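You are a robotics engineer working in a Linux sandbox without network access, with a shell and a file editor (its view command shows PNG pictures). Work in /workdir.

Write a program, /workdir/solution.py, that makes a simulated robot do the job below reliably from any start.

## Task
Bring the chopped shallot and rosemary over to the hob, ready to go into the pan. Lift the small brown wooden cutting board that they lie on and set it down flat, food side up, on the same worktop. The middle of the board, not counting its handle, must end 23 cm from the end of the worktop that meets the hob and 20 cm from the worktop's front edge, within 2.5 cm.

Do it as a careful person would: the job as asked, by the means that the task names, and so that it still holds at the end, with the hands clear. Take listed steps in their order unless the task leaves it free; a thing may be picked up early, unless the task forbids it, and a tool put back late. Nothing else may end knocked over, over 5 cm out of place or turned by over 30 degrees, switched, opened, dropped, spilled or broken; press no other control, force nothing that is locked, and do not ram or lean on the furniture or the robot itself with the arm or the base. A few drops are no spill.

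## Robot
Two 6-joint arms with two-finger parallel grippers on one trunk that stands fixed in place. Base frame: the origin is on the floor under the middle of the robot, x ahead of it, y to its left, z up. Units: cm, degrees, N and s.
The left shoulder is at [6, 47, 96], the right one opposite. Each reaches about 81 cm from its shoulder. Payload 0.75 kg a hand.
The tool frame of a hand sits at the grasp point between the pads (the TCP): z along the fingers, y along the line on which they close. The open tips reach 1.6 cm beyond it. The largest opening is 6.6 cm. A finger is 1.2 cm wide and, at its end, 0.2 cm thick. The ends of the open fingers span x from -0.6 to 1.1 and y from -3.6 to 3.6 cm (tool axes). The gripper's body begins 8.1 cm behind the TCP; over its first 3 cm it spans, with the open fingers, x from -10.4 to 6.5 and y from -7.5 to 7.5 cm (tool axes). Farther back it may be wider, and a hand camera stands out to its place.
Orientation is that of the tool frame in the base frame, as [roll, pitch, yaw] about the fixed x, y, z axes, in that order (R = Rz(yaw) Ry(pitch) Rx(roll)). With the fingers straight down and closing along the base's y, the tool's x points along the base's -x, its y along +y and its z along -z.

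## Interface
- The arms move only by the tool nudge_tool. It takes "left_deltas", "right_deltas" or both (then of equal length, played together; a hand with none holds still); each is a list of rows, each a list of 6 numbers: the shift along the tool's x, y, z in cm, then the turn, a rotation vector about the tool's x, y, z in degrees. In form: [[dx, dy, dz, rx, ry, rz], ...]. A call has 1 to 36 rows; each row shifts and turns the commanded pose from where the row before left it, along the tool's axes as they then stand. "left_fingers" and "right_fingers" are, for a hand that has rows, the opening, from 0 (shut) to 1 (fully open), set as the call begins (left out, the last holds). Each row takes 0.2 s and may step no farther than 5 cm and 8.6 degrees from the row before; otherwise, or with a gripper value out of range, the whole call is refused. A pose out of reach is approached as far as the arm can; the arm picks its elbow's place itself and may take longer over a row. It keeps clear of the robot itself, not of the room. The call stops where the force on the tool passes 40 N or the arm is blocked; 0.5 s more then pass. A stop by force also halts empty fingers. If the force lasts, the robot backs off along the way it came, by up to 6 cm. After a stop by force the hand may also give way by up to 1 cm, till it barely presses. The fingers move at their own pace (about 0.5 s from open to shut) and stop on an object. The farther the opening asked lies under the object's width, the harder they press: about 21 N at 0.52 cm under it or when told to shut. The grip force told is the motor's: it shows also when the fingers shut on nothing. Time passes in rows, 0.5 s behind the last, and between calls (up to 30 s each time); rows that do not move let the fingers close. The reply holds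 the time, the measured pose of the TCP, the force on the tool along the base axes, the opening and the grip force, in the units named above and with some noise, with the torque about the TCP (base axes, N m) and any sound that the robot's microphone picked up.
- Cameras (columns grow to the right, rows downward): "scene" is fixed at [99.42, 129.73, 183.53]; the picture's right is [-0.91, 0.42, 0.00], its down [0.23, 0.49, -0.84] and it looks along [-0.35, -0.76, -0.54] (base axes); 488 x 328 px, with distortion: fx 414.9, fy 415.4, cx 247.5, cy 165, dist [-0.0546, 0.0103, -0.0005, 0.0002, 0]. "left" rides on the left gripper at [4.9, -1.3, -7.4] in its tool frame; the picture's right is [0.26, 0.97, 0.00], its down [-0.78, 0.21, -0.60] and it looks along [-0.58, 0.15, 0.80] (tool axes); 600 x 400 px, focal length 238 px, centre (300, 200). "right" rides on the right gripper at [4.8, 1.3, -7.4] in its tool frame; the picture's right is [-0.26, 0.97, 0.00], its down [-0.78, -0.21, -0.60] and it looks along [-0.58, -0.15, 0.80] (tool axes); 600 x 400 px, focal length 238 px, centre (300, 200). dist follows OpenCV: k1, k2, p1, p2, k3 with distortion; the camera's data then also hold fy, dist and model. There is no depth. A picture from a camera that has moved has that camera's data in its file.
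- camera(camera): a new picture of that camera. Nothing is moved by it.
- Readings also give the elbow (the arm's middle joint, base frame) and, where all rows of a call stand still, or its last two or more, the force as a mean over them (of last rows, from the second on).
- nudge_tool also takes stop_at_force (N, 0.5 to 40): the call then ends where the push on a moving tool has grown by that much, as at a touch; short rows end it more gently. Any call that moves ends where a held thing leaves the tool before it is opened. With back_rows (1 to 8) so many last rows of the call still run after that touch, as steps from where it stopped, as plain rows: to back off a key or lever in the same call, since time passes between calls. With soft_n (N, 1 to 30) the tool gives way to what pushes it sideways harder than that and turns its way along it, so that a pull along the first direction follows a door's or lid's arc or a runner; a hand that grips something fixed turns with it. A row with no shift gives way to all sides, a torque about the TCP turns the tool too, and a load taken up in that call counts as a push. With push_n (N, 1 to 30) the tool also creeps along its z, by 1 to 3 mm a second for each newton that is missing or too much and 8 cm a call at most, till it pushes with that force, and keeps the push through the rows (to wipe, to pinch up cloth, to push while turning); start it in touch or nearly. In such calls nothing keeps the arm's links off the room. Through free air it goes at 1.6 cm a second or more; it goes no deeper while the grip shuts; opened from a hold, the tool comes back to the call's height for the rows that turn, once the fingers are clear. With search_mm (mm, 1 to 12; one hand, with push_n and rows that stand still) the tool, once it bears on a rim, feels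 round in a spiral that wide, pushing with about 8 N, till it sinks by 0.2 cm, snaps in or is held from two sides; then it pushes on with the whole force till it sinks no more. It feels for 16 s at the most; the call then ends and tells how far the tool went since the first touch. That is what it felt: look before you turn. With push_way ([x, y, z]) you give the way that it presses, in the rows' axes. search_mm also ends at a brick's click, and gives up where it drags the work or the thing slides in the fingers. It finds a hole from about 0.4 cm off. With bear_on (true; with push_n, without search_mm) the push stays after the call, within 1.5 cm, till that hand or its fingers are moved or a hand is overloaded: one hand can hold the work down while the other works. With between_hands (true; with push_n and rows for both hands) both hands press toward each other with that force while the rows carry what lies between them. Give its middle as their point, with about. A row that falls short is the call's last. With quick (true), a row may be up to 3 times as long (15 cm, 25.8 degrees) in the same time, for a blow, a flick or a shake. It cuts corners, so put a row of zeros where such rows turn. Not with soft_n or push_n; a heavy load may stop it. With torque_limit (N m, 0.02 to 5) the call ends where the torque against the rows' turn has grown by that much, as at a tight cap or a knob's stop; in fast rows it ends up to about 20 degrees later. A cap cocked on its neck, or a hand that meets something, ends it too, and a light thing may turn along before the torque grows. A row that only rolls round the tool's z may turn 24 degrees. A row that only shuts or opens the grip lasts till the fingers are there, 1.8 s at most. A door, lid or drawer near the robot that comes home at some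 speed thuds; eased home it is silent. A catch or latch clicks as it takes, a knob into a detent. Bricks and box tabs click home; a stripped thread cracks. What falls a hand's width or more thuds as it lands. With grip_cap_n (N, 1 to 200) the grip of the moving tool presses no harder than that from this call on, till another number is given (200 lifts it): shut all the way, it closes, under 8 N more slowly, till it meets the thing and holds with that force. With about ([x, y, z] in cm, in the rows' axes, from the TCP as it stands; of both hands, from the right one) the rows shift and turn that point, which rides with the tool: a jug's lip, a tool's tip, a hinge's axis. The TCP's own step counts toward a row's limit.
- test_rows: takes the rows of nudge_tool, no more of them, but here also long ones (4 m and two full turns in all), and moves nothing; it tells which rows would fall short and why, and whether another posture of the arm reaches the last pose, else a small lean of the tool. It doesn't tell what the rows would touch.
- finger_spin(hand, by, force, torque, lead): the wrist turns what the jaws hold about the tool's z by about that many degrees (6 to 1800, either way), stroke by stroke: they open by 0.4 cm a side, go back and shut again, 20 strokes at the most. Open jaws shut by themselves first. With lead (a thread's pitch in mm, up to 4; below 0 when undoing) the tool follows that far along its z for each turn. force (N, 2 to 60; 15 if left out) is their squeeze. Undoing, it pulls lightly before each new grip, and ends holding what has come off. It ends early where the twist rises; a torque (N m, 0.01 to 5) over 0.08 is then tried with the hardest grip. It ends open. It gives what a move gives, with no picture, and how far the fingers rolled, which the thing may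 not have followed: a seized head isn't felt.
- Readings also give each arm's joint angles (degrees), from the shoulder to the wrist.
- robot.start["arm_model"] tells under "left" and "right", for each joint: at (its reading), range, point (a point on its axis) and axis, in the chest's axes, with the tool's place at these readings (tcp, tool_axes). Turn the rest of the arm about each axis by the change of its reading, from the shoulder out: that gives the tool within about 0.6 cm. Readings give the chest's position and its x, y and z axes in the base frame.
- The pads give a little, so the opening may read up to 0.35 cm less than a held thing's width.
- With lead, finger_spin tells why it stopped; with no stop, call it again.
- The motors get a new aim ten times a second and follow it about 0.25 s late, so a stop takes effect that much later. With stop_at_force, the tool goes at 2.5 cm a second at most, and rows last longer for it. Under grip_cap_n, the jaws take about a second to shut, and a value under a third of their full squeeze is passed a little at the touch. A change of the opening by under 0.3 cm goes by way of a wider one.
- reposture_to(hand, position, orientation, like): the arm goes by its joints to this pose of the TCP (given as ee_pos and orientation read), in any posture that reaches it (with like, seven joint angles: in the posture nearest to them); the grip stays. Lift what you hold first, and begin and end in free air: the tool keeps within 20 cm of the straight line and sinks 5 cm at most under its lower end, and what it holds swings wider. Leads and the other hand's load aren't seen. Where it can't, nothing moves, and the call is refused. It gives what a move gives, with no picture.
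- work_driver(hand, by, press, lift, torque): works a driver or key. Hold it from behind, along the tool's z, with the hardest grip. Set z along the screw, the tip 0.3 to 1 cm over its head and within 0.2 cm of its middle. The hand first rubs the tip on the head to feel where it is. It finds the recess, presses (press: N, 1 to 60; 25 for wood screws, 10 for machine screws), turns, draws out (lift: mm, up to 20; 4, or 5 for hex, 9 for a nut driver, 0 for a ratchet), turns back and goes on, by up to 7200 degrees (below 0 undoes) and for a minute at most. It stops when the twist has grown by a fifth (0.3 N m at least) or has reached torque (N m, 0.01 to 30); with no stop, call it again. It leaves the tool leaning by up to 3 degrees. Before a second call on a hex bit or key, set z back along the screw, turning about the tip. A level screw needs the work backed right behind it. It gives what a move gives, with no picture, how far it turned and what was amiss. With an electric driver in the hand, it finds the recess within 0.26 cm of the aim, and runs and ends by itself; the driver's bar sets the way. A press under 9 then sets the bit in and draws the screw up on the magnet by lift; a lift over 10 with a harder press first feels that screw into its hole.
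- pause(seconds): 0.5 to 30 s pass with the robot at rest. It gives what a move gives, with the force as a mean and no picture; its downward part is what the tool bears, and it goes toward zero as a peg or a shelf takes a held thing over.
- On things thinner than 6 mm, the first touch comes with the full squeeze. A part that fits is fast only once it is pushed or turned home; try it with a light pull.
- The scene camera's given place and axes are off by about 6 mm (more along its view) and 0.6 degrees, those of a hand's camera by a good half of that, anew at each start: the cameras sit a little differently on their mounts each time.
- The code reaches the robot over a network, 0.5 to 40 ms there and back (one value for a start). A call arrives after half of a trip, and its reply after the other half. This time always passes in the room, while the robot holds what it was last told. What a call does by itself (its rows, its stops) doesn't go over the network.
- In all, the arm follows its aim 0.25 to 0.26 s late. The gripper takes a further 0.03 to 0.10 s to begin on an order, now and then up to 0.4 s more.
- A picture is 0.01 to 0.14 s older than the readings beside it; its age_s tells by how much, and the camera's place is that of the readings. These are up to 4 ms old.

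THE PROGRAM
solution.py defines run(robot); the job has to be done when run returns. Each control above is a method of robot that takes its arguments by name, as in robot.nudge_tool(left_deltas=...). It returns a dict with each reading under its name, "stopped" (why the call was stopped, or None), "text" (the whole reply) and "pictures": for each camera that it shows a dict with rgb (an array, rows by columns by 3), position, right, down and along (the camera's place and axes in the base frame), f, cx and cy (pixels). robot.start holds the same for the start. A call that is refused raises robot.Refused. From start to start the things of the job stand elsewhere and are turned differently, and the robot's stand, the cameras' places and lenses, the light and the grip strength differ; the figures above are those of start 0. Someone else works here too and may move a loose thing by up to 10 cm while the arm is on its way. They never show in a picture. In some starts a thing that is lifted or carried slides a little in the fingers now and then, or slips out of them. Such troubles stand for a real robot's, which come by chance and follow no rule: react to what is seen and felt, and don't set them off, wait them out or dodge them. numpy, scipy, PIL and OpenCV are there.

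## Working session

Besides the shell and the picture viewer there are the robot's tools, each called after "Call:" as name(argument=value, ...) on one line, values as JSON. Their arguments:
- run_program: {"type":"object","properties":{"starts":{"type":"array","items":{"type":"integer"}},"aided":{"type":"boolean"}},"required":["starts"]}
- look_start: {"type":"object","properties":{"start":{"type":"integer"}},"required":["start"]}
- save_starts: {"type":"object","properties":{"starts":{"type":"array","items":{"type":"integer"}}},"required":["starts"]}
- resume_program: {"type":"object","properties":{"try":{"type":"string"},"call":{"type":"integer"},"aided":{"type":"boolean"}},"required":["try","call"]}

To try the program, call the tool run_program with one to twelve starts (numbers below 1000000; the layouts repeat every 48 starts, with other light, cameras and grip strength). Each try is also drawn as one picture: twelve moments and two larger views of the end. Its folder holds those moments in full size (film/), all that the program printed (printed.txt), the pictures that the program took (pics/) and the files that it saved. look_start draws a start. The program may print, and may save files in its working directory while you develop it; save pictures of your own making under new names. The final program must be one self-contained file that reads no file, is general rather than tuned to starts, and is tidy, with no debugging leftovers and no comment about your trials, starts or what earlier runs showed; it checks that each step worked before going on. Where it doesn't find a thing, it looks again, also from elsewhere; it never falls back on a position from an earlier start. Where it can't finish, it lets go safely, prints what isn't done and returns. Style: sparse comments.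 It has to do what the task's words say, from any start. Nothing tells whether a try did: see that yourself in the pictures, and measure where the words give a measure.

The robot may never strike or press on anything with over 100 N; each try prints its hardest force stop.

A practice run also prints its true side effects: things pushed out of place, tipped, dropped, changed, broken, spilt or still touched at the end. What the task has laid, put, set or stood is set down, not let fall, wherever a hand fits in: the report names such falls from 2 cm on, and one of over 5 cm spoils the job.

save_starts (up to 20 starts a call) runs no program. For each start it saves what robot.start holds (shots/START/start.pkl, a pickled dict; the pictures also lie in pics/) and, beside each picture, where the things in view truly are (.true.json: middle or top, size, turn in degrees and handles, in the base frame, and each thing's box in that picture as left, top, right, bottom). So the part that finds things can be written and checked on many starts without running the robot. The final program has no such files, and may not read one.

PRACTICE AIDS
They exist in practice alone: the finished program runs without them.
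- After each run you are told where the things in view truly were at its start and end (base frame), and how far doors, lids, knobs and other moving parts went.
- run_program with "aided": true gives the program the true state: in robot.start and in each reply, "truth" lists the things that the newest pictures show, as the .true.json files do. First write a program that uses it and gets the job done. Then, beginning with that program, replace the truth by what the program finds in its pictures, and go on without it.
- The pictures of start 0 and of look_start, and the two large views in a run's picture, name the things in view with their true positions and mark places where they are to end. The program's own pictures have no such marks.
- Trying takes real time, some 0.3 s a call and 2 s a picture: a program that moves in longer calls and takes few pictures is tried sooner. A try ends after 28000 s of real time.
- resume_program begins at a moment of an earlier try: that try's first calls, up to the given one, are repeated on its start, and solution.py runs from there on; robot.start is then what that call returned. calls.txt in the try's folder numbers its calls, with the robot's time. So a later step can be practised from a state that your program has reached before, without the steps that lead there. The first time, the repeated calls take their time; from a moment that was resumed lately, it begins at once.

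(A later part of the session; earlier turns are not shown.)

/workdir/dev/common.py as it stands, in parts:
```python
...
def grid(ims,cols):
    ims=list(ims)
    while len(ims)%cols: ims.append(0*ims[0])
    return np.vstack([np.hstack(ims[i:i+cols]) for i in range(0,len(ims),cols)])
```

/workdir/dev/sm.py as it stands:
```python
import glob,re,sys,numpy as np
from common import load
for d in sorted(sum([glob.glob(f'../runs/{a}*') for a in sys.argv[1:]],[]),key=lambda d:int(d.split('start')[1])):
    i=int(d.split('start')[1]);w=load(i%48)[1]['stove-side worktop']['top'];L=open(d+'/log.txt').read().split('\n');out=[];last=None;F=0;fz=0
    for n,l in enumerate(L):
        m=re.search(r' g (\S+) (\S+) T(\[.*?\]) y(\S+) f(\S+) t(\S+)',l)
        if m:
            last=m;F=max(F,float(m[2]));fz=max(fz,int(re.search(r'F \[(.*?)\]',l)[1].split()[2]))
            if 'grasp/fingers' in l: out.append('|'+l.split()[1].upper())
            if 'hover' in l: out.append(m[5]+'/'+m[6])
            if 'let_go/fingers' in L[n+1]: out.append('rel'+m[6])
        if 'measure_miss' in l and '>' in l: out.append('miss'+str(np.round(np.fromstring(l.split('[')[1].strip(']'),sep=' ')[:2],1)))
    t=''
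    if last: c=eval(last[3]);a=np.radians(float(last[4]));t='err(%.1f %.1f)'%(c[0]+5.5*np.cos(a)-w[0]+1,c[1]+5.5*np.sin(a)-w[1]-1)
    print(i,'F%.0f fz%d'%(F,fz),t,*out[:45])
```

Call:
run_program(starts=[5,8,22,26,39,9], aided=true)

```text
start 5: the program ran to its end; ended at 279 s after 224 calls; force stops 0; side effects: none; picture: runs/019_start5/film.png
truly, at the start (base frame, cm): small cutting board middle [43.2, 17.9, 92.2], turned 0.0 degrees; stove-side worktop top [66.0, -18.0, 91.4], turned -90.0 degrees
truly, at the end (base frame, cm): small cutting board middle [48.2, 22.9, 92.2], turned 4.0 degrees; stove-side worktop top [66.0, -18.0, 91.4], turned -90.0 degrees; roast potato piece middle [49.4, -53.1, 93.5], turned -90.0 degrees; roast potato piece middle [50.5, -50.5, 93.4], turned -84.0 degrees; roast potato piece middle [52.2, -50.9, 93.6], turned -33.0 degrees; roast potato piece middle [51.7, -52.6, 93.4], turned -89.0 degrees; roast potato piece middle [51.0, -55.2, 93.2], turned -90.0 degrees; roast potato piece middle [50.0, -58.8, 93.5], turned -90.0 degrees; roast potato piece middle [53.1, -55.6, 93.5], turned -64.0 degrees; roast potato piece middle [53.5, -54.0, 93.6], turned -90.0 degrees; roast potato piece middle [54.7, -49.3, 93.6], turned -90.0 degrees; roast potato piece middle [50.7, -60.9, 93.2], turned -90.0 degrees; roast potato piece middle [52.8, -57.3, 93.1], turned -90.0 degrees; roast potato piece middle [52.4, -59.5, 93.5], turned -90.0 degrees; roast potato piece middle [52.2, -61.1, 94.0], turned -48.0 degrees; roast potato piece middle [56.2, -50.4, 94.2], turned -81.0 degrees
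Looking again: the board slipped in the fingers.
Looking again: the left arm was stopped (stopped in row 3 (left hand): the held thing left the tool; the commanded pose is now the measured one).
Looking again: the left arm was stopped (stopped in row 3 (left hand): the held thing left the tool; the commanded pose is now the measured one).
Looking again: the left arm was stopped (stopped in row 3 (left hand): the held thing left the tool; the commanded pose is now the measured one).
Looking again: the left arm was stopped (stopped in row 3 (left hand): the held thing left the tool; the commanded pose is now the measured one).
Looking again: the left arm was stopped (stopped in row 3 (left hand): the held thing left the tool; the commanded pose is now the measured one).
Looking again: the left arm was stopped (stopped in row 3 (left hand): the held thing left the tool; the commanded pose is now the measured one).
Looking again: the left arm was stopped (stopped in row 3 (left hand): the held thing left the tool; the commanded pose is now the measured one).
Looking again: the left arm was stopped (stopped in row 2 (left hand): the held thing left the tool; the commanded pose is now the measured one).
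Not done: the board is not known to lie at its place by the hob, as the left arm was stopped (stopped in row 2 (left hand): the held thing left the tool; the commanded pose is now the measured one).

start 8: the program ran to its end; ended at 60 s after 52 calls; force stops 0; side effects: none; picture: runs/019_start8/film.png
truly, at the start (base frame, cm): small cutting board middle [38.8, 17.9, 92.2], turned 0.0 degrees; stove-side worktop top [61.0, -18.0, 91.4], turned -90.0 degrees
truly, at the end (base frame, cm): small cutting board middle [54.6, -15.9, 92.2], turned -29.0 degrees; stove-side worktop top [61.0, -18.0, 91.4], turned -90.0 degrees; roast potato piece middle [45.5, -50.5, 93.4], turned -84.0 degrees; roast potato piece middle [47.2, -50.9, 93.6], turned -33.0 degrees; roast potato piece middle [49.7, -49.3, 93.6], turned -90.0 degrees; roast potato piece middle [44.4, -53.1, 93.5], turned -90.0 degrees; roast potato piece middle [51.2, -50.5, 94.2], turned -81.0 degrees; roast potato piece middle [46.7, -52.6, 93.4], turned -89.0 degrees; roast potato piece middle [48.6, -51.4, 93.2], turned -89.0 degrees; roast potato piece middle [52.4, -49.7, 93.3], turned -91.0 degrees; roast potato piece middle [50.8, -51.4, 93.2], turned -90.0 degrees; roast potato piece middle [48.5, -54.0, 93.6], turned -90.0 degrees; roast potato piece middle [46.0, -55.2, 93.2], turned -90.0 degrees; roast potato piece middle [48.1, -55.6, 93.5], turned -64.0 degrees; roast potato piece middle [52.3, -52.8, 93.4], turned -90.0 degrees; roast potato piece middle [51.4, -55.0, 95.2], turned -87.0 degrees
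truly, parts that move: cutlery drawer slides from 0 (shut) to 420 (open) mm: 0 at the start, 0 to 0 on the way, 0 at the end
The board lies by the hob, 1.5 cm from the asked place.

start 22: the program ran to its end; ended at 114 s after 100 calls; force stops 0; side effects: none; picture: runs/019_start22/film.png
truly, at the start (base frame, cm): small cutting board middle [47.1, 19.8, 92.2], turned 0.0 degrees; stove-side worktop top [66.0, -18.0, 91.4], turned -90.0 degrees; roast potato piece middle [52.2, -50.9, 93.6], turned -33.0 degrees; roast potato piece middle [54.7, -49.3, 93.6], turned -90.0 degrees; roast potato piece middle [49.4, -53.1, 93.5], turned -90.0 degrees; roast potato piece middle [56.2, -50.4, 94.2], turned -81.0 degrees
truly, at the end (base frame, cm): small cutting board middle [60.6, -12.9, 92.2], turned -32.0 degrees; stove-side worktop top [66.0, -18.0, 91.4], turned -90.0 degrees; roast potato piece middle [50.5, -50.5, 93.4], turned -84.0 degrees; roast potato piece middle [52.2, -50.9, 93.6], turned -33.0 degrees; roast potato piece middle [49.4, -53.1, 93.5], turned -90.0 degrees; roast potato piece middle [54.7, -49.3, 93.6], turned -90.0 degrees; roast potato piece middle [51.7, -52.6, 93.4], turned -89.0 degrees; roast potato piece middle [53.6, -51.4, 93.2], turned -89.0 degrees; roast potato piece middle [56.2, -50.4, 94.2], turned -81.0 degrees; roast potato piece middle [57.4, -49.7, 93.3], turned -91.0 degrees; roast potato piece middle [51.0, -55.2, 93.2], turned -90.0 degrees; roast potato piece middle [55.8, -51.4, 93.2], turned -90.0 degrees; roast potato piece middle [53.5, -54.0, 93.6], turned -90.0 degrees; roast potato piece middle [53.1, -55.6, 93.5], turned -64.0 degrees; roast potato piece middle [57.4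, -52.8, 93.4], turned -90.0 degrees; roast potato piece middle [56.4, -55.0, 95.2], turned -87.0 degrees
truly, parts that move: cutlery drawer slides from 0 (shut) to 420 (open) mm: 0 at the start, 0 to 0 on the way, 0 at the end
Looking again: the board slipped in the fingers.
The board lies by the hob, 1.3 cm from the asked place.

start 26: the program ran to its end; ended at 65 s after 59 calls; force stops 0; side effects: none; picture: runs/019_start26/film.png
truly, at the start (base frame, cm): small cutting board middle [41.8, 17.3, 92.2], turned 0.0 degrees; stove-side worktop top [61.0, -13.0, 91.4], turned -90.0 degrees; roast potato piece middle [47.2, -45.9, 93.6], turned -33.0 degrees; roast potato piece middle [49.7, -44.3, 93.6], turned -90.0 degrees; roast potato piece middle [44.4, -48.1, 93.5], turned -90.0 degrees; roast potato piece middle [51.2, -45.5, 94.2], turned -81.0 degrees; roast potato piece middle [52.4, -44.7, 93.3], turned -91.0 degrees
truly, at the end (base frame, cm): small cutting board middle [54.4, -10.7, 92.2], turned -22.0 degrees; stove-side worktop top [61.0, -13.0, 91.4], turned -90.0 degrees; roast potato piece middle [45.5, -45.5, 93.4], turned -84.0 degrees; roast potato piece middle [47.2, -45.9, 93.6], turned -33.0 degrees; roast potato piece middle [44.4, -48.1, 93.5], turned -90.0 degrees; roast potato piece middle [49.7, -44.3, 93.6], turned -90.0 degrees; roast potato piece middle [46.7, -47.6, 93.4], turned -89.0 degrees; roast potato piece middle [48.6, -46.4, 93.2], turned -89.0 degrees; roast potato piece middle [51.2, -45.5, 94.2], turned -81.0 degrees; roast potato piece middle [52.4, -44.7, 93.3], turned -91.0 degrees; roast potato piece middle [46.0, -50.2, 93.2], turned -90.0 degrees; roast potato piece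 middle [50.8, -46.4, 93.2], turned -90.0 degrees; roast potato piece middle [48.5, -49.0, 93.6], turned -90.0 degrees; roast potato piece middle [48.1, -50.6, 93.5], turned -64.0 degrees; roast potato piece middle [51.4, -50.0, 95.2], turned -87.0 degrees; roast potato piece middle [52.3, -47.8, 93.4], turned -90.0 degrees
truly, parts that move: cutlery drawer slides from 0 (shut) to 420 (open) mm: 0 at the start, 0 to 0 on the way, 0 at the end
The board lies by the hob, 0.6 cm from the asked place.

start 39: the program ran to its end; ended at 63 s after 56 calls; force stops 0; side effects: none; picture: runs/019_start39/film.png
truly, at the start (base frame, cm): small cutting board middle [32.0, 9.8, 92.2], turned 0.0 degrees; stove-side worktop top [51.0, -13.0, 91.4], turned -90.0 degrees; roast potato piece middle [35.5, -45.5, 93.4], turned -84.0 degrees; roast potato piece middle [39.7, -44.3, 93.6], turned -90.0 degrees; roast potato piece middle [37.2, -45.9, 93.6], turned -33.0 degrees; roast potato piece middle [38.6, -46.4, 93.2], turned -89.0 degrees; roast potato piece middle [34.4, -48.1, 93.5], turned -90.0 degrees; roast potato piece middle [36.7, -47.6, 93.4], turned -89.0 degrees; roast potato piece middle [47.8, -44.6, 93.2], turned -90.0 degrees; roast potato piece middle [38.5, -49.0, 93.6], turned -90.0 degrees; roast potato piece middle [47.2, -45.9, 93.9], turned -140.0 degrees; roast potato piece middle [36.0, -50.2, 93.2], turned -90.0 degrees; roast potato piece middle [38.1, -50.6, 93.5], turned -64.0 degrees; roast potato piece middle [49.7, -45.8, 93.3], turned -88.0 degrees; roast potato piece middle [47.4, -47.9, 93.6], turned -90.0 degrees; cutlery drawer middle [52.3, -9.1, 77.5], slid to 0.0 (shut 0.0, open 42.0)
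truly, at the end (base frame, cm): small cutting board middle [45.3, -9.8, 92.2], turned -18.0 degrees; stove-side worktop top [51.0, -13.0, 91.4], turned -90.0 degrees; roast potato piece middle [35.5, -45.5, 93.4], turned -84.0 degrees; roast potato piece middle [37.2, -45.9, 93.6], turned -33.0 degrees; roast potato piece middle [39.7, -44.3, 93.6], turned -90.0 degrees; roast potato piece middle [34.4, -48.1, 93.5], turned -90.0 degrees; roast potato piece middle [41.2, -45.4, 94.2], turned -81.0 degrees; roast potato piece middle [38.6, -46.4, 93.2], turned -89.0 degrees; roast potato piece middle [36.7, -47.6, 93.4], turned -89.0 degrees; roast potato piece middle [42.4, -44.7, 93.3], turned -91.0 degrees; roast potato piece middle [40.8, -46.4, 93.2], turned -90.0 degrees; roast potato piece middle [38.5, -49.0, 93.6], turned -90.0 degrees; roast potato piece middle [36.0, -50.2, 93.2], turned -90.0 degrees; roast potato piece middle [42.4, -47.8, 93.4], turned -90.0 degrees; roast potato piece middle [38.1, -50.6, 93.5], turned -64.0 degrees; roast potato piece middle [41.4, -50.0, 95.2], turned -87.0 degrees
truly, parts that move: cutlery drawer slides from 0 (shut) to 420 (open) mm: 0 at the start, 0 to 0 on the way, 0 at the end
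The board lies by the hob, 0.7 cm from the asked place.

start 9: the program ran to its end; ended at 153 s after 125 calls; force stops 0; side effects: none; picture: runs/019_start9/film.png
truly, at the start (base frame, cm): small cutting board middle [37.2, -6.5, 92.2], turned 0.0 degrees; stove-side worktop top [46.0, -38.0, 91.4], turned -90.0 degrees; nylon spatula middle [59.2, 33.1, 91.9], turned -76.0 degrees; trivet middle [61.0, 67.0, 92.3], turned -90.0 degrees; cutlery drawer middle [47.3, -34.2, 77.5], slid to 0.0 (shut 0.0, open 42.0)
truly, at the end (base frame, cm): small cutting board middle [39.9, -34.5, 92.2], turned -30.0 degrees; stove-side worktop top [46.0, -38.0, 91.4], turned -90.0 degrees; nylon spatula middle [59.2, 33.1, 91.9], turned -76.0 degrees; roast potato piece middle [30.5, -70.5, 93.4], turned -84.0 degrees; roast potato piece middle [34.7, -69.3, 93.6], turned -90.0 degrees; roast potato piece middle [32.2, -70.9, 93.6], turned -33.0 degrees; roast potato piece middle [36.2, -70.5, 94.2], turned -81.0 degrees; roast potato piece middle [37.4, -69.7, 93.3], turned -91.0 degrees; roast potato piece middle [33.6, -71.4, 93.2], turned -89.0 degrees; trivet middle [61.0, 67.0, 92.3], turned -90.0 degrees; roast potato piece middle [29.4, -73.1, 93.5], turned -90.0 degrees; roast potato piece middle [31.7, -72.6, 93.4], turned -89.0 degrees; roast potato piece middle [42.7, -69.6, 93.2], turned -90.0 degrees; roast potato piece middle [40.3, -71.0, 93.5], turned -89.0 degrees; roast potato piece middle [33.5, -74.0, 93.6], turned -90.0 degrees; roast potato piece middle [42.2, -70.9, 93.9], turned -140.0 degrees
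truly, parts that move: cutlery drawer slides from 0 (shut) to 420 (open) mm: 0 at the start, 0 to 0 on the way, 0 at the end
Looking again: the board slipped in the fingers.
Looking again: the right arm was stopped (stopped in row 2 (right hand): the held thing left the tool; the commanded pose is now the measured one).
The board lies by the hob, 0.7 cm from the asked place.
```

```bash
cd /workdir/dev && python sm.py 019; cd ..; d=$(ls -d runs/019*start5); grep -v " camera " $d/log.txt | grep -v "mount_shift\|> lag" | tr -s ' ' | sed 's/go_over.//; s/ J \[.*//' | cut -c1-150 | sed -n 8,72p
```

```text
5 F21 fz12 err(-11.3 40.3) |L 0.0/2.6 0.0/1.3 |L 0.0/2.6 0.0/1.3 |L 0.0/2.6 0.0/1.1 |L 0.0/2.6 0.0/1.2 |L 0.0/2.6 0.0/1.3 |L 0.0/2.6 0.0/1.5 |L 0.0/2.7 0.0/1.4 |L 0.0/2.8 0.0/1.4 |L 0.0/2.7 0.0/0.9
8 F34 fz12 err(-0.6 -1.6) |L 1.9/3.8 2.0/3.2 2.2/2.8 2.3/2.9 2.2/3.1 2.2/3.1 miss[0.5 1.4]
9 F34 fz20 err(-0.3 -0.2) |R 1.8/3.3 0.0/0.0 |R 0.0/0.0 |R 2.1/3.7 0.8/2.6 2.1/3.0 1.5/2.8 0.8/2.7 1.6/2.9 miss[ 1.1 -3.3] |R 3.1/4.9 3.8/5.5 miss[0.5 0.4]
22 F26 fz12 err(0.3 1.2) |L 2.0/6.1 0.8/3.5 2.4/4.3 3.2/5.6 2.6/4.2 2.4/3.8 2.3/4.0 0.3/1.6 0.0/2.3 0.7/2.9 |L 2.0/4.3 3.2/4.8 2.4/2.9 miss[-0.6 -1.1]
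26 F33 fz12 err(-0.5 -0.8) |L 2.2/5.2 1.5/4.8 1.6/3.0 1.7/2.4 2.8/3.2 3.8/4.9 2.7/3.3 2.4/3.0 2.5/3.1 miss[0.2 0.6]
39 F34 fz8 err(0.5 0.5) |L 2.2/7.5 1.1/5.3 3.2/4.1 4.1/4.7 3.2/3.9 2.7/4.4 2.9/3.8 miss[-0.4 -0.6]
8 r park/travel [ 30.2 -47.1 113.2][ 3.7 70.8 3.5] F [ 1 1 -8] g 6.59 0.0 T[43.2, 17.9, 92.2] y0.0 f0.0 t0.0
9 l close_in/travel [ 26.7 17.8 105.8][ 2. 55.1 0.8] F [-2 10 -6] g 6.6 0.1 T[43.2, 17.9, 92.2] y0.0 f0.0 t0.0
 > fit_from_hand [49.9 16.1 95.6][ 2.4 -4.5 -3.8]0.92
11 l close_in/travel [ 28.7 17. 100.5][ 3.8 40.4 -0.8] F [ 0 -1 5] g 6.6 0.1 T[43.2, 17.9, 92.2] y0.0 f0.0 t0.0
 > fit [48.5 14.9 93.9][ 0.2 0.4 -4.8] 0.77
13 l close_in/travel [29.8 16.6 96.3][ 3.7 31.7 -2.3] F [ 0 -1 6] g 6.6 0.0 T[43.2, 17.9, 92.2] y0.0 f0.0 t0.0
 > fit [48. 14.5 93.7][ 0.1 0.8 -5.4] 0.64
 > close_in [48.1 14.5 93.9][ 0. 0. -5.4]
 > plan left[ 64.8 -16.8 93.9][ 0. 0. -31.5]
15 l grasp/steer [30.9 16.1 93.9][ 3.5 32.3 -3.2] F [-2 2 4] g 6.6 0.1 T[43.2, 17.9, 92.2] y0.0 f0.0 t0.0
16 l grasp/steer [32. 16. 93.1][ 3.4 32.8 -3.7] F [-2 0 4] g 6.6 0.1 T[43.2, 17.9, 92.2] y0.0 f0.0 t0.0
17 l grasp/steer [32.7 16.1 92.3][ 3.8 32.5 -3.3] F [-6 10 2] g 6.6 0.1 T[43.2, 17.9, 92.2] y0.0 f0.0 t0.0
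18 l grasp/steer [32.8 16. 92.1][ 3.4 32.8 -3.4] F [-5 10 3] g 6.6 0.0 T[43.2, 17.9, 92.2] y0.0 f0.0 t0.0
19 l grasp/fingers [32.8 15.9 92. ][ 3.1 32.9 -3.5] F [-3 6 4] g 4.38 20.0 T[43.5, 17.8, 92.2] y1.0 f0.0 t0.0
 > fit [47.8 17.4 94.3][0.8 1.2 0.7] 0.61
21 l carry/steer [32.7 16. 92.8][ 4.2 33.7 -2.4] F [ 2 0 -14] g 4.4 20.0 T[43.4, 17.8, 92.8] y1.0 f0.0 t1.0
22 l carry/steer [33.1 15.8 95.6][ 2.3 19.2 -4.3] F [ 1 -1 3] g 4.4 20.1 T[43.7, 17.9, 94.4] y0.0 f0.0 t4.4
23 l carry/steer [32.7 15.9 94.8][ 2.6 13.5 -4.4] F [ 2 -2 2] g 4.39 19.8 T[43.3, 18.2, 93.7] y0.0 f0.0 t3.0
24 l carry/hover/steer [32.9 16. 95.1][ 2.8 9. -4.8] F [ 2 -1 2] g 4.4 19.9 T[43.5, 18.3, 93.5] y0.0 f0.0 t2.6
 > fit [48.1 18.2 95.8][1.5 5.1 0.1] 0.63
 > error [0.93 4.61 5.4 ]
26 l carry/hover/steer [32.9 15.5 95.5][ 2.7 5.2 -8.7] F [-1 -3 4] g 3.07 19.7 T[43.7, 17.8, 92.9] y-1.0 f0.0 t1.3
27 l let_go/fingers [32.9 15.5 95.5][ 2.6 5.2 -8.7] F [-1 -4 2] g 6.61 0.1 T[43.7, 17.8, 92.9] y-1.0 f0.0 t1.2
28 l let_go/steer [30.2 15.7 98. ][ 3.3 5.1 -8.7] F [ 2 -11 -8] g 6.61 0.0 T[43.7, 17.8, 92.2] y-1.0 f0.0 t0.0
29 l park/travel [30.2 15.9 99.2][ 6.1 5.2 -8.5] F [ -2 1 -10] g 6.61 0.1 T[43.7, 17.8, 92.2] y-1.0 f0.0 t0.0
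30 l park/travel [ 29.6 46.7 113.8][ 6.1 62.8 2.6] F [-5 0 -9] g 6.61 0.1 T[43.7, 17.8, 92.2] y-1.0 f0.0 t0.0
 > find_board [48.2 17.6 93.1][ 0. 0. -2.]
 > plan left[ 64.8 -16.8 93.1][ 0. 0. -31.5]
32 l close_in/travel [ 27.4 18.5 106.1][ 5.3 48.5 -0.7] F [-3 10 -4] g 6.61 0.1 T[43.7, 17.8, 92.2] y-1.0 f0.0 t0.0
 > fit_from_hand [49. 16.5 93.3][ 0.4 1.9 -2.3]0.92
34 l close_in/travel [ 29.3 17.2 100.8][ 4.6 40.2 -1.8] F [ 1 -2 6] g 6.61 0.0 T[43.7, 17.8, 92.2] y-1.0 f0.0 t0.0
 > fit [49.1 15.8 93.9][ 0.1 0.4 -3.2] 0.79
36 l close_in/travel [30.7 16.9 96.3][ 3.9 31.5 -3.1] F [ 0 -2 6] g 6.61 0.1 T[43.7, 17.8, 92.2] y-1.0 f0.0 t0.0
 > fit [48.6 15.3 93.7][ 0.1 0.8 -3.8] 0.64
 > close_in [48.6 15.3 93.9][ 0. 0. -3.8]
 > plan left[ 64.8 -16.8 93.9][ 0. 0. -31.5]
38 l grasp/steer [31.3 16.3 94. ][ 3.7 32.5 -5.2] F [-2 -2 4] g 6.61 0.1 T[43.7, 17.8, 92.2] y-1.0 f0.0 t0.0
39 l grasp/steer [32.4 16.6 93. ][ 3.8 33. -4.5] F [-3 5 2] g 6.61 0.0 T[43.7, 17.8, 92.2] y-1.0 f0.0 t0.0
40 l grasp/steer [33.2 16.3 92.4][ 3.5 33. -4.6] F [-6 11 2] g 6.61 0.0 T[43.7, 17.8, 92.2] y-1.0 f0.0 t0.0
41 l grasp/steer [33.3 16.2 92.2][ 3.4 32.9 -4.6] F [-5 10 2] g 6.61 0.0 T[43.7, 17.8, 92.2] y-1.0 f0.0 t0.0
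42 l grasp/touch_down [33.4 16.1 91.9][ 3.1 32.8 -4.6] F [-6 6 5] g 6.59 0.0 T[43.7, 17.8, 92.2] y-1.0 f-0.1 t0.1
43 l grasp/fingers [33.4 16. 91.8][ 3. 32.7 -4.7] F [-5 8 4] g 4.37 19.8 T[44.1, 17.7, 92.2] y-1.0 f-0.1 t0.1
 > fit [48.5 17.3 94.4][ 1.1 1. -0.8] 0.58
45 l carry/steer [33.2 16.5 92.7][ 5.2 33.8 -3.7] F [ 4 -1 -14] g 4.39 20.0 T[43.9, 18.0, 92.8] y-1.0 f0.0 t1.2
46 l carry/steer [33.5 16.1 95.6][ 2.3 19.4 -5.8] F [1 1 3] g 4.39 20.0 T[44.2, 18.0, 94.5] y-1.0 f0.0 t4.6
47 l carry/steer [33.4 16.3 94.8][ 2.5 13.4 -6. ] F [ 2 -2 1] g 4.39 20.2 T[44.2, 18.3, 93.8] y-1.0 f0.0 t3.1
48 l carry/hover/steer [33.5 16.3 95.1][ 3. 9.3 -5.9] F [ 2 -2 2] g 4.4 19.8 T[44.2, 18.4, 93.6] y-1.0 f0.0 t2.6
 > fit [48.7 18.1 95.6][ 1.4 5.2 -0.9] 0.64
 > error [0.32 4.73 2.6 ]
50 l carry/hover/steer [33.2 16.1 95.5][ 3.2 5.7 -8.5] F [-1 6 -4] g 3.05 20.2 T[44.1, 18.2, 92.9] y-2.0 f0.0 t1.3
 TEXT stopped in row 3 (left hand): the held thing left the tool; the commanded pose is now the measured one bow: [-4.57, -46.7, 124.73] | left joints
51 l let_go/fingers [33.2 16.1 95.5][ 3.2 5.8 -8.5] F [-1 2 0] g 6.55 0.1 T[44.1, 18.2, 92.9] y-2.0 f0.0 t1.2
52 l let_go/steer [30.4 15.9 98.1][ 3.8 5.8 -8.4] F [ 3 -9 -8] g 6.55 0.1 T[44.2, 18.2, 92.2] y-2.0 f0.0 t0.0
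53 l park/travel [30.4 16. 99.7][ 4.9 5.6 -8.1] F [ 0 0 -10] g 6.55 0.0 T[44.2, 18.2, 92.2] y-2.0 f0.0 t0.0
54 l park/travel [ 29.7 46.9 113.6][ 3.8 63.2 -1.4] F [ -6 -1 -11] g 6.55 0.0 T[44.2, 18.2, 92.2] y-2.0 f0.0 t0.0
 > find_board [48.6 17.9 93.1][ 0. 0. -2.4]
 > plan left[ 64.8 -16.8 93.1][ 0. 0. -31.5]
56 l close_in/travel [ 27.8 19.2 106.5][ 4.3 49.1 -3.4] F [-3 10 -4] g 6.55 0.1 T[44.2, 18.2, 92.2] y-2.0 f0.0 t0.0
 > fit_from_hand [49.6 17.7 93.3][-0.1 1.7 -0.4]0.94
58 l close_in/travel [ 29.6 18. 101.4][ 1.9 40.3 -3.6] F [ 0 -1 6] g 6.55 0.1 T[44.2, 18.2, 92.2] y-2.0 f0.0 t0.0
 > fit [49.6 17. 93.9][ 0.2 0.3 -1.3] 0.82
60 l close_in/travel [30.7 17.3 96.9][ 2. 31.8 -4.4] F [ 0 -3 5] g 6.55 0.1 T[44.2, 18.2, 92.2] y-2.0 f0.0 t0.0
 > fit [49.2 16.3 93.6][ 0.1 0.9 -1.9] 0.66
 > close_in [49.2 16.3 93.9][ 0. 0. -1.9]
 > plan left[ 64.8 -16.8 93.9][ 0. 0. -31.5]
```

View /workdir/runs/019_start5/film.png

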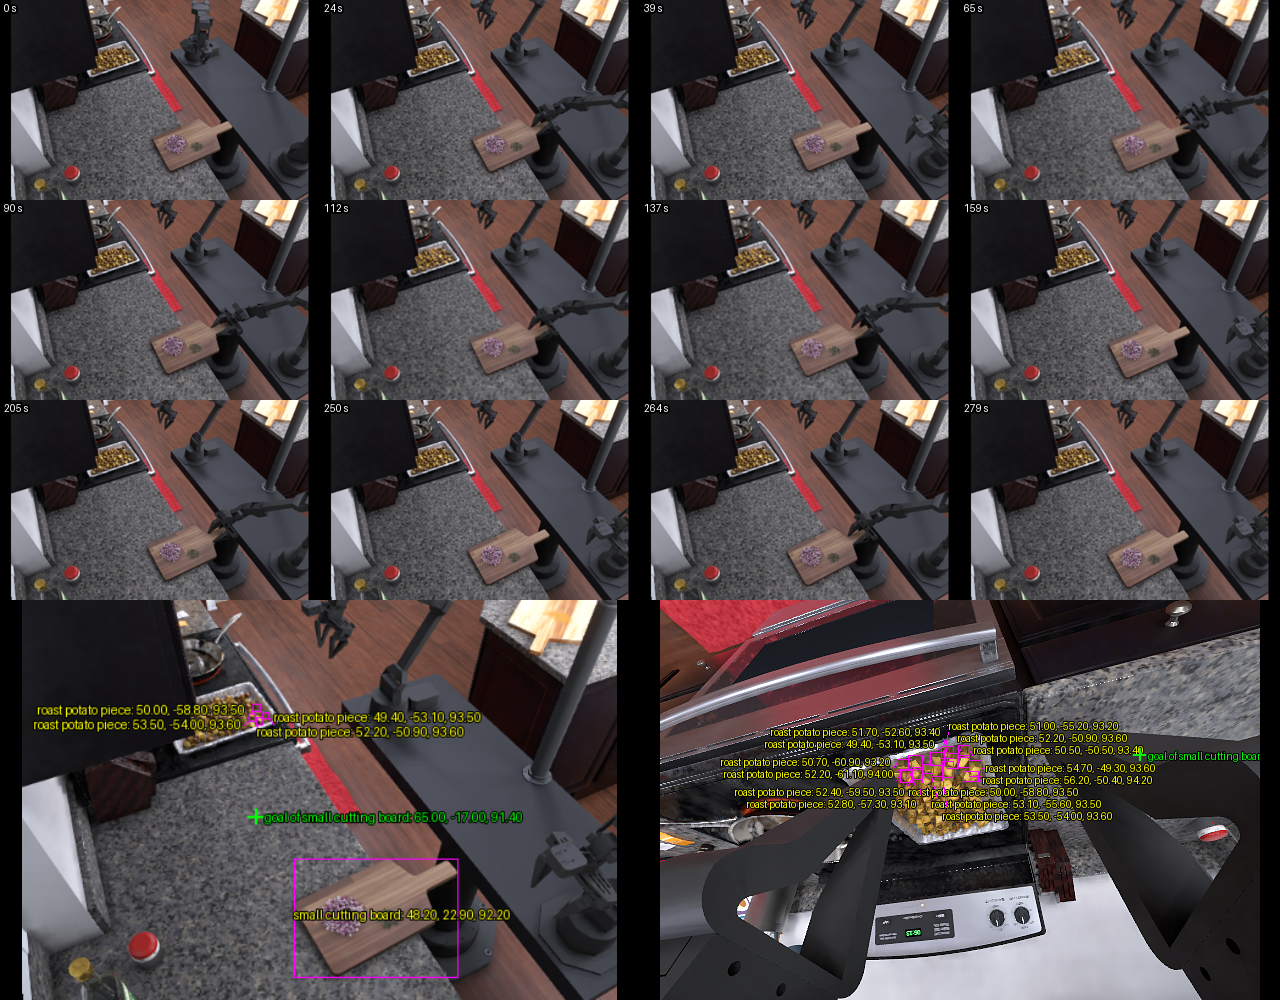

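```bash
cd /workdir; ls -t dev | head -50 | tr '\n' ' '; ls runs | tr '\n' ' '; d=runs/017_start0; grep -v " camera " $d/log.txt | grep -v "mount_shift\|> lag" | tr -s ' ' | sed 's/go_over.//; s/ J \[.*//' | cut -c1-150 | sed -n 15,34p; ls runs/019_start5/pics | head -20 | tr '\n' ' '; ls runs/019_start5/film
```

```text
sol.py dbg.py vis.py main.py vis_v1.py main_v1.py sm.py t12.py t11.py o.png b.sh old t10.py t9.py t7.py edge.py t8.py t6.py e10.py ik2.py ik.py t5.py t4.py t3.py e9.py e8.py e7.py side.py e6.py e5.py arm.py t2.py t1.py r2.py e4.py p.sh e3.py e2.py e1.py lib.py r1.py common.py m_scene.png tab.py mont.py 004_start23 005_start0 006_start0 007_start0 008_start0 009_start0 010_start0 011_start0 012_start0 013_start0 014_start10 014_start12 014_start16 014_start18 015_start0 015_start1 015_start13 015_start16 015_start17 015_start18 015_start23 015_start34 015_start42 015_start45 015_start6 015_start9 016_start0 016_start16 017_start0 017_start16 018_start1 018_start15 018_start17 018_start23 018_start34 018_start42 018_start45 018_start6 019_start22 019_start26 019_start39 019_start5 019_start8 019_start9  > close_in [51.98 19.2 92.81][ 0. 0. -1.1]
 > plan left[ 65.62 -21.06 92.81][ 0. 0. -32.5]
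15 l grasp/steer [34.74 19.73 92.68][ 0.7 37.6 -1.3] F [-4. 5. 5.] g 6.61 0.0 T[47.3, 19.8, 92.2] y0.0 f0.0 t0.0
16 l grasp/steer [35.74 19.58 91.97][ 0.8 37.5 -0.5] F [-6. 9. 2.] g 6.61 0.0 T[47.3, 19.8, 92.2] y0.0 f0.0 t0.0
17 l grasp/steer [36.63 19.5 91.36][ 0.2 38. -0.7] F [-7. 9. 2.] g 6.61 0.0 T[47.3, 19.8, 92.2] y0.0 f0.0 t0.0
18 l grasp/steer [36.91 19.27 91.25][-0.5 37.2 -1.1] F [-2. -0. 7.] g 6.61 0.0 T[47.5, 19.7, 92.2] y0.0 f0.0 t0.0
19 l grasp/fingers [36.89 19.22 91.22][-0.5 37.1 -1.2] F [-3. 1. 4.] g 4.38 20.7 T[47.8, 19.5, 92.2] y1.0 f0.0 t0.0
 > fit [52.38 19.69 91.69][ 1.7 -0. -0.2] 0.60
21 l carry/steer [36.55 19.52 91.29][ 0.9 38.5 -0.1] F [ 4. 0. -10.] g 4.38 20.9 T[47.6, 19.7, 92.3] y0.0 f0.0 t0.0
22 l carry/steer [36.93 19.73 93.99][ 0.1 24. -0.8] F [ 3. -1. 3.] g 4.38 21.5 T[47.6, 19.6, 94.1] y0.0 f0.0 t3.7
23 l carry/steer [36.4 19.41 93.15][ 0.3 18.5 -1.5] F [ 2. -2. 1.] g 4.38 20.3 T[47.0, 19.0, 93.6] y-1.0 f0.2 t2.6
24 l carry/hover/steer [36.72 19.46 93.51][ 0.5 13.6 -0.8] F [ 2. -0. 1.] g 4.38 20.9 T[47.2, 19.0, 94.9] y-1.0 f1.9 t3.3
 > fit [51.68 19.31 94.55][ 1. -1.1 -2.1] 0.55
 > error [-0.89 0.02 -1.16]
26 l carry/hover/steer [39.43 13.56 92.87][ 1.8 13.8 -6.1] F [-5. 6. -1.] g 4.38 21.1 T[49.8, 12.2, 94.2] y-6.0 f1.3 t2.5
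 > fit [54.35 12.04 93.77][ 2.4 -1.4 -7.4] 0.58
 > error [-0.21 -0.58 0.07]
28 l carry/hover/steer [42.36 6.43 92.96][ 0.6 14.6 -12.6] F [-8. 13. -1.] g 4.38 21.0 T[52.5, 4.1, 94.0] y-12.0 f1.6 t1.9
 > fit [57.15 3.37 93.53][ 0.9 0.4 -14. ] 0.66
 > error [-0.49 0.9 -0.4 ]
000_left.json 000_left.png 000_right.json 000_right.png 000_scene.json 000_scene.png 001_scene.json 001_scene.png 002_scene.json 002_scene.png 004_right.json 004_right.png 006_right.json 006_right.png 007_scene.json 007_scene.png 011_left.json 011_left.png 013_left.json 013_left.png 00_0s.png
01_24s.png
02_39s.png
03_65s.png
04_90s.png
05_112s.png
06_137s.png
07_159s.png
08_205s.png
09_250s.png
10_264s.png
11_279s.png
```

```bash
cd /workdir; cat dev/side.py; cat dev/e9.py | head -60; for r in 009 010 011 012; do echo == $r; cut -c1-170 runs/${r}_start0/printed.txt | head -14; done
```

```text
from common import *
import glob,sys
d=sorted(glob.glob('../runs/*'))[-1]
fs=sorted(glob.glob(d+'/pics/*_right.png'))[int(sys.argv[1]):int(sys.argv[2])]
cv2.imwrite('o.png',grid([(255*(cv2.resize(cv2.imread(f)[::-1,::-1][170:400,150:495],(600,400),interpolation=cv2.INTER_CUBIC)/255.)**0.6).astype('uint8') for f in fs],3))
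def run(robot):
    L=Arm(robot,'left');A=Arm(robot,'right')
    G0=true_pose(truth(robot.start))
    L.move(tool_pose((35,35,112),60,0),G0@tool_pose((-18,0,16),45,0))
    A.move(G0@tool_pose((-23,-25,14),40,70),G0@tool_pose((-22,-14,3.5),8,85))
    for slope,depth,h in ((32,9.8,-0.4),(45,9.8,-0.4),(60,9.8,-0.4),(24,9.8,-0.4),(45,9.8,0.3),(32,9.8,0.3)):
        G=true_pose(truth(L.reply))
        grasp=tool_pose((HANDLE_END+depth,0,0.4-THICKNESS),slope,0)@TIP
        L.move(G@tool_pose((-21,0,8),45,0))
        G=true_pose(truth(L.reply))
        B,q=fit_from_hand(look(robot,'left'),G)
        C=G@inverse(B)
        def rep():
            t=truth(L.reply);rel=inverse(true_pose(t))@C@L.pose@inverse(TIP)
            return '(d%.1f h%.1f s%.0f f%.1f g%.2f)'%(rel[0,3]-HANDLE_END,rel[2,3]+1.7,np.degrees(np.arcsin(-rel[2,2])),t['foot_top_z'][0]-91.4,L.read('finger_gap'))
        L.move(B@pose((-4.5,0,0.7))@grasp,B@pose((-3,0,0.7))@grasp,step=1.5)
        for back,up in ((-1.5,0.1),(-0.6,0),(0,0)): L.move(L.allowing_for_sag(B@pose((back,0,up))@grasp),step=0.4)
        for k in range(2): L.move(L.allowing_for_sag(B@pose((0,0,h-0.4))@grasp),step=0.3)
        fz=L.read('contact_force')[2]
        L.nudge(np.zeros((4,6)),left_fingers=0,grip_cap_n=200)
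        out=['F%.0f fz%.0f'%(L.read('finger_force'),fz),rep()];c0=L.pose;look(robot,'right')
        try:
            L.move(pose((0,0,2))@c0,step=0.5)
            for dz,s in ((2,min(slope,22)),(3,16),(3.5,13.5)):
                L.move(L.allowing_for_sag(pose((0,0,dz))@c0@inverse(TIP)@pose(pitch=s-slope)@TIP),step=0.5,turn=1.5)
            out.append(rep());look(robot,'right')
            c1=G0@inverse(true_pose(truth(L.reply)));c1=pose((G0-true_pose(truth(L.reply)))[:3,3]*[1,1,0])@c0
            if truth(L.reply)['foot_top_z'][0]>91.6:
                for cap in (19,17,16,15,14,13,12,10):
                    L.nudge(np.zeros((5,6)),left_fingers=0,grip_cap_n=cap)
                    if truth(L.reply)['foot_top_z'][0]<91.6: break
                out.append('fails at %d'%cap)
            L.move(L.allowing_for_sag(pose((0,0,1))@c1@inverse(TIP)@pose(pitch=16-slope)@TIP),pose((0,0,0.5))@c1@inverse(TIP)@pose(pitch=22-slope)@TIP,step=0.5,turn=1.5)
        except RuntimeError: out.append('LOST')
        print(slope,h,'q%.2f'%q,*out)
        L.fingers(1);L.move(pose((-4,0,1))@L.command,step=1)
== 009
STOP stopped in row 32 (left hand): the force on the tool passed its limit at 40 N (the readings are from after the stop); the commanded pose is now the measured one
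32 10.0 0.3 q0.00 (d-39.8 h73.6 s40 foot-91.4 g0.01) (d-29.4 h86.0 s29 foot-91.4 g0.01) (d-16.3 h96.9 s16 foot-91.4 g0.01) (d-15.1 h98.4 s9 foot-91.4 g0.01) (d-14.0 h99.7
32 9.6 0.3 q0.00 (d-5.8 h58.5 s38 foot-91.4 g0.00) (d-4.6 h60.7 s31 foot-91.4 g0.00) (d-4.5 h61.7 s28 foot-91.4 g0.00) (d-4.5 h61.7 s28 foot-91.4 g0.00) (d-4.6 h61.7 s28 
STOP stopped in row 11 (left hand): the force on the tool passed its limit at 44 N (the readings are from after the stop); the commanded pose is now the measured one
32 9.2 0.3 q0.00 (d0.0 h54.5 s53 foot-91.4 g0.01) (d-0.3 h55.6 s49 foot-91.4 g0.01) (d-0.9 h57.5 s45 foot-91.4 g0.01) (d-0.7 h58.4 s42 foot-91.4 g0.01) (d-0.7 h58.7 s40 f
STOP stopped in row 9 (left hand): the force on the tool passed its limit at 41 N (the readings are from after the stop); the commanded pose is now the measured one
32 8.8 0.3 q0.09 (d0.8 h53.9 s52 foot-91.4 g0.02) (d0.9 h54.0 s51 foot-91.4 g0.02) (d1.1 h54.3 s50 foot-91.4 g0.02) (d1.4 h55.0 s48 foot-91.4 g0.02) (d1.5 h55.5 s46 foot-
STOP stopped in row 9 (left hand): the force on the tool passed its limit at 48 N (the readings are from after the stop); the commanded pose is now the measured one
22 10.0 0.3 q0.12 (d-4.1 h59.4 s46 foot-91.4 g0.00) (d-4.4 h59.5 s46 foot-91.4 g0.00) (d-4.4 h59.5 s46 foot-91.4 g0.00) (d-4.0 h60.0 s44 foot-91.4 g0.00) (d-3.6 h60.5 s43
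STOP stopped in row 10 (left hand): the force on the tool passed its limit at 40 N (the readings are from after the stop); the commanded pose is now the measured one
22 9.2 0.3 q0.08 (d-0.0 h57.0 s46 foot-91.4 g0.00) (d-0.1 h57.0 s46 foot-91.4 g0.00) (d-0.1 h57.0 s46 foot-91.4 g0.00) (d0.3 h57.5 s44 foot-91.4 g0.00) (d0.6 h58.0 s43 fo
STOP stopped in row 8 (left hand): the force on the tool passed its limit at 59 N (the readings are from after the stop); the commanded pose is now the measured one
22 8.0 0.3 q0.11 (d2.1 h55.3 s48 foot-91.4 g0.00) (d2.0 h55.3 s48 foot-91.4 g0.00) (d2.1 h55.4 s47 foot-91.4 g0.00) (d2.4 h56.0 s45 foot-91.4 g0.00) (d2.7 h56.6 s43 foot-
STOP stopped in row 6 (left hand): the force on the tool passed its limit at 65 N (the readings are from after the stop); the commanded pose is now the measured one
== 010
{'stopped': None, 'text': 'left hand would fall short: row 2 (row 2: joint 2 at its end (1 is at the shoulder); short by 60.8 cm and 0.0 degrees; no clear posture reaches
STOP stopped in row 5 (left hand): the held thing left the tool; the commanded pose is now the measured one
Traceback (most recent call last):
  File "solution.py", line 339, in run
    L.move(pose((0,0,dz))@c0@pose(pitch=s-slope),step=0.5,turn=1.2);out.append(rep())
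    ~~~~~~^^^^^^^^^^^^^^^^^^^^^^^^^^^^^^^^^^^^^^^^^^^^^^^^^^^^^^^^^
  File "solution.py", line 288, in move
    raise RuntimeError(self.reply['text'])
RuntimeError: t: 26.5
left_ee_pos: [36.07, 18.84, 98.71]
== 011
fit 0.5764181060264363 [ 0.17 -1.47  1.6 ] [0.41 0.27 0.03]
 d7.7 y0.1 h0.7 s32 foot0.0 g6.61 [47.3, 19.8, 92.2] 0 [33.87, 19.5, 93.4] [-0.7, -2.7, 6.8]
 d9.7 y0.4 h-0.2 s32 foot0.0 g6.61 [47.3, 19.8, 92.2] 0 [35.87, 19.79, 92.45] [-8.5, 6.4, 3.7]
 d9.5 y0.4 h0.1 s32 foot0.0 g6.61 [47.7, 19.5, 92.2] 0 [36.1, 19.28, 92.79] [-1.2, 1.8, 0.0]
shut d9.3 y0.3 h0.1 s32 foot0.0 g4.40 [47.9, 19.4, 92.2] 0 [36.08, 19.27, 92.79] [-0.4, -0.5, 0.5]
(1.5, 28) d9.3 y0.3 h0.1 s26 foot0.0 g4.40 [48.1, 19.3, 92.9] 2 [36.2, 19.19, 93.76] [5.2, -7.5, -6.8]
(3, 24) d9.4 y0.5 h0.1 s21 foot0.0 g4.40 [48.2, 19.2, 93.7] 4 [36.32, 19.23, 94.88] [8.3, -11.7, -9.7]
(4, 20) d9.5 y0.6 h0.2 s15 foot0.0 g4.40 [48.0, 19.0, 94.4] 6 [36.21, 19.16, 95.95] [7.1, -9.6, -9.1]
(5, 16) d9.5 y0.6 h0.1 s13 foot2.0 g4.35 [48.0, 18.7, 95.8] 4 [36.12, 19.06, 96.86] [4.3, -7.5, -6.8]
(5.5, 12) d9.5 y0.7 h-0.0 s12 foot5.2 g4.40 [47.9, 18.7, 97.7] 1 [36.01, 19.14, 97.92] [2.4, -3.7, -1.6]
(5.5, 8) d9.8 y0.7 h-1.6 s4 foot4.7 g4.40 [48.0, 18.7, 98.8] 5 [36.18, 19.12, 98.12] [2.4, -1.5, 0.6]
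(5.5, 4) d10.2 y0.8 h-3.0 s-5 foot4.0 g4.40 [48.1, 18.7, 99.5] 9 [36.25, 19.27, 98.02] [1.2, -0.9, 0.4]
== 012
32 9.6 0.1 q0.59 [-0.05 -0.01  0.05] (d9.2 h0.1 s32 f0.0) (d9.3 h0.0 s19 f0.0) (d9.4 h-0.0 s12 f0.7) (d9.5 h-0.1 s12 f3.4) (d9.5 h-0.1 s12 f3.5) (d9.4 h0.2 s13 f2.4) (d9.
32 9.0 0.1 q0.55 [-0.11  0.03  0.02] (d8.9 h0.1 s32 f0.0) (d9.0 h0.1 s19 f0.0) (d9.2 h0.0 s12 f0.5) (d9.1 h-0.0 s12 f3.4) (d9.1 h-0.0 s12 f3.4) (d9.1 h0.1 s12 f2.3) (d9.0
32 8.5 0.1 q0.52 [-0.07  0.01  0.01] (d8.5 h0.2 s32 f0.0) (d8.7 h0.1 s19 f0.0) (d8.7 h0.1 s10 f0.0) (d8.8 h0.2 s5 f0.0) (d8.8 h0.1 s5 f0.0) (d8.7 h0.3 s8 f0.0) (d8.5 h-0.
32 8.0 0.1 q0.51 [-0.03 -0.09  0.07] (d8.1 h0.1 s32 f0.0) (d8.1 h0.1 s19 f0.0) (d8.3 h0.1 s10 f0.0) (d8.2 h0.1 s6 f0.0) (d8.3 h0.1 s6 f0.0) (d8.1 h0.2 s7 f0.0) (d8.0 h-0.
32 7.5 0.1 q0.48 [ 0.03 -0.03  0.04] (d7.6 h0.1 s32 f0.0) (d7.7 h0.1 s19 f0.0) (d7.8 h0.1 s11 f0.0) (d7.9 h0.2 s6 f0.0) (d7.8 h0.2 s6 f0.0) (d7.8 h0.2 s8 f0.0) (d7.7 h-0.
32 9.6 -0.5 q0.49 [-0.04 -0.04  0.02] (d9.0 h-0.5 s32 f0.0) (d9.2 h-0.5 s19 f0.0) (d9.3 h-0.6 s15 f2.0) (d9.4 h-1.5 s10 f3.1) (d9.4 h-1.6 s9 f3.1) (d9.2 h-1.0 s12 f2.5) (
STOP stopped in row 6 (left hand): the held thing left the tool; the commanded pose is now the measured one
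32 9.6 0.5 q0.49 [-0.09  0.02  0.11] (d9.3 h0.7 s32 f0.0) (d9.3 h0.6 s19 f0.0) (d9.4 h0.7 s9 f0.0) (d9.4 h0.8 s7 f0.0) (d9.4 h0.7 s6 f0.0) (d9.3 h1.0 s7 f0.0) LOST
STOP stopped in row 3 (left hand): the held thing left the tool; the commanded pose is now the measured one
32 9.6 0.8 q0.54 [-0.1  -0.11  0.1 ] (d9.2 h0.9 s32 f0.0) (d9.3 h0.8 s19 f0.0) (d9.4 h0.8 s9 f0.0) LOST
STOP stopped in row 9 (left hand): the held thing left the tool; the commanded pose is now the measured one
32 10.3 0.2 q0.55 [ 0.02 -0.16  0.21] (d9.1 h0.3 s32 f0.0) (d9.1 h0.2 s20 f0.0) (d9.2 h0.3 s11 f0.0) (d9.2 h0.7 s6 f0.0) (d9.3 h0.7 s6 f0.0) LOST
40 9.6 0.1 q0.36 [-0.04 -0.02  0.06] (d8.2 h0.2 s40 f0.0) (d8.0 h-0.2 s19 f0.0) (d8.0 h-0.4 s10 f0.0) (d8.0 h0.1 s7 f0.0) (d8.0 h0.0 s5 f0.0) (d8.0 h0.2 s4 f0.0) (d8.2 h-
STOP stopped in row 3 (left hand): the held thing left the tool; the commanded pose is now the measured one
```

```bash
cd /workdir; cut -c1-200 runs/013_start0/printed.txt | head; cd dev; python - <<'E'
from common import *
import glob
fs=sorted(glob.glob('../runs/013_start0/pics/*_right.png'))[1:7]
cv2.imwrite('o.png',grid([(255*(cv2.resize(cv2.imread(f)[::-1,::-1][170:400,150:495],(520,346),interpolation=cv2.INTER_CUBIC)/255.)**0.6).astype('uint8') for f in fs],3))
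E
```

```text
32 9.6 0.1 -2.0 (d9.2 h0.1 s32 f0.0 F21) (d9.5 h0.1 s13 f2.7 F21) (d9.4 h0.0 s13 f2.7 F20) 18:2.7 16:2.7 14:0.0
32 9.6 -0.5 -1.0 (d9.3 h-0.5 s32 f0.0 F21) (d9.5 h-1.1 s13 f3.1 F21) (d9.5 h-1.1 s13 f3.1 F21) 18:3.1 16:3.1 14:0.0
32 9.6 0.4 -3.0 (d9.3 h0.3 s32 f0.0 F22) (d9.5 h0.7 s8 f0.0 F21)
32 10.2 0.0 -2.0 (d9.2 h-0.1 s32 f0.0 F21) (d9.3 h-0.3 s14 f3.1 F21) (d9.3 h-0.3 s14 f3.2 F20) 18:3.3 16:3.3 14:0.0
22 9.6 0.0 -2.0 (d9.4 h-0.0 s22 f0.0 F21) (d9.5 h0.7 s8 f0.0 F21)
32 9.2 0.0 -2.0 (d9.2 h0.0 s32 f0.0 F22) (d9.5 h-0.0 s13 f2.4 F21) (d9.4 h0.0 s13 f2.6 F20) 18:2.6 16:2.6 14:0.0
32 9.6 -0.2 -2.0 (d9.2 h-0.3 s32 f0.0 F21) (d9.4 h-0.7 s14 f3.1 F20) (d9.4 h-0.9 s12 f3.3 F21) 18:3.3 16:3.3 14:0.0
32 9.6 0.1 -1.0 (d9.2 h0.1 s32 f0.0 F21) (d9.6 h0.2 s10 f0.2 F21)Traceback (most recent call last):
  File "<stdin>", line 4, in <module>
  File "/workdir/dev/common.py", line 29, in grid
    return np.vstack([np.hstack(ims[i:i+cols]) for i in range(0,len(ims),cols)])
           ~~~~~~~~~^^^^^^^^^^^^^^^^^^^^^^^^^^^^^^^^^^^^^^^^^^^^^^^^^^^^^^^^^^^^
    return _nx.concatenate(arrs, 0, dtype=dtype, casting=casting)
           ~~~~~~~~~~~~~~~^^^^^^^^^^^^^^^^^^^^^^^^^^^^^^^^^^^^^^^
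ValueError: need at least one array to concatenate
```

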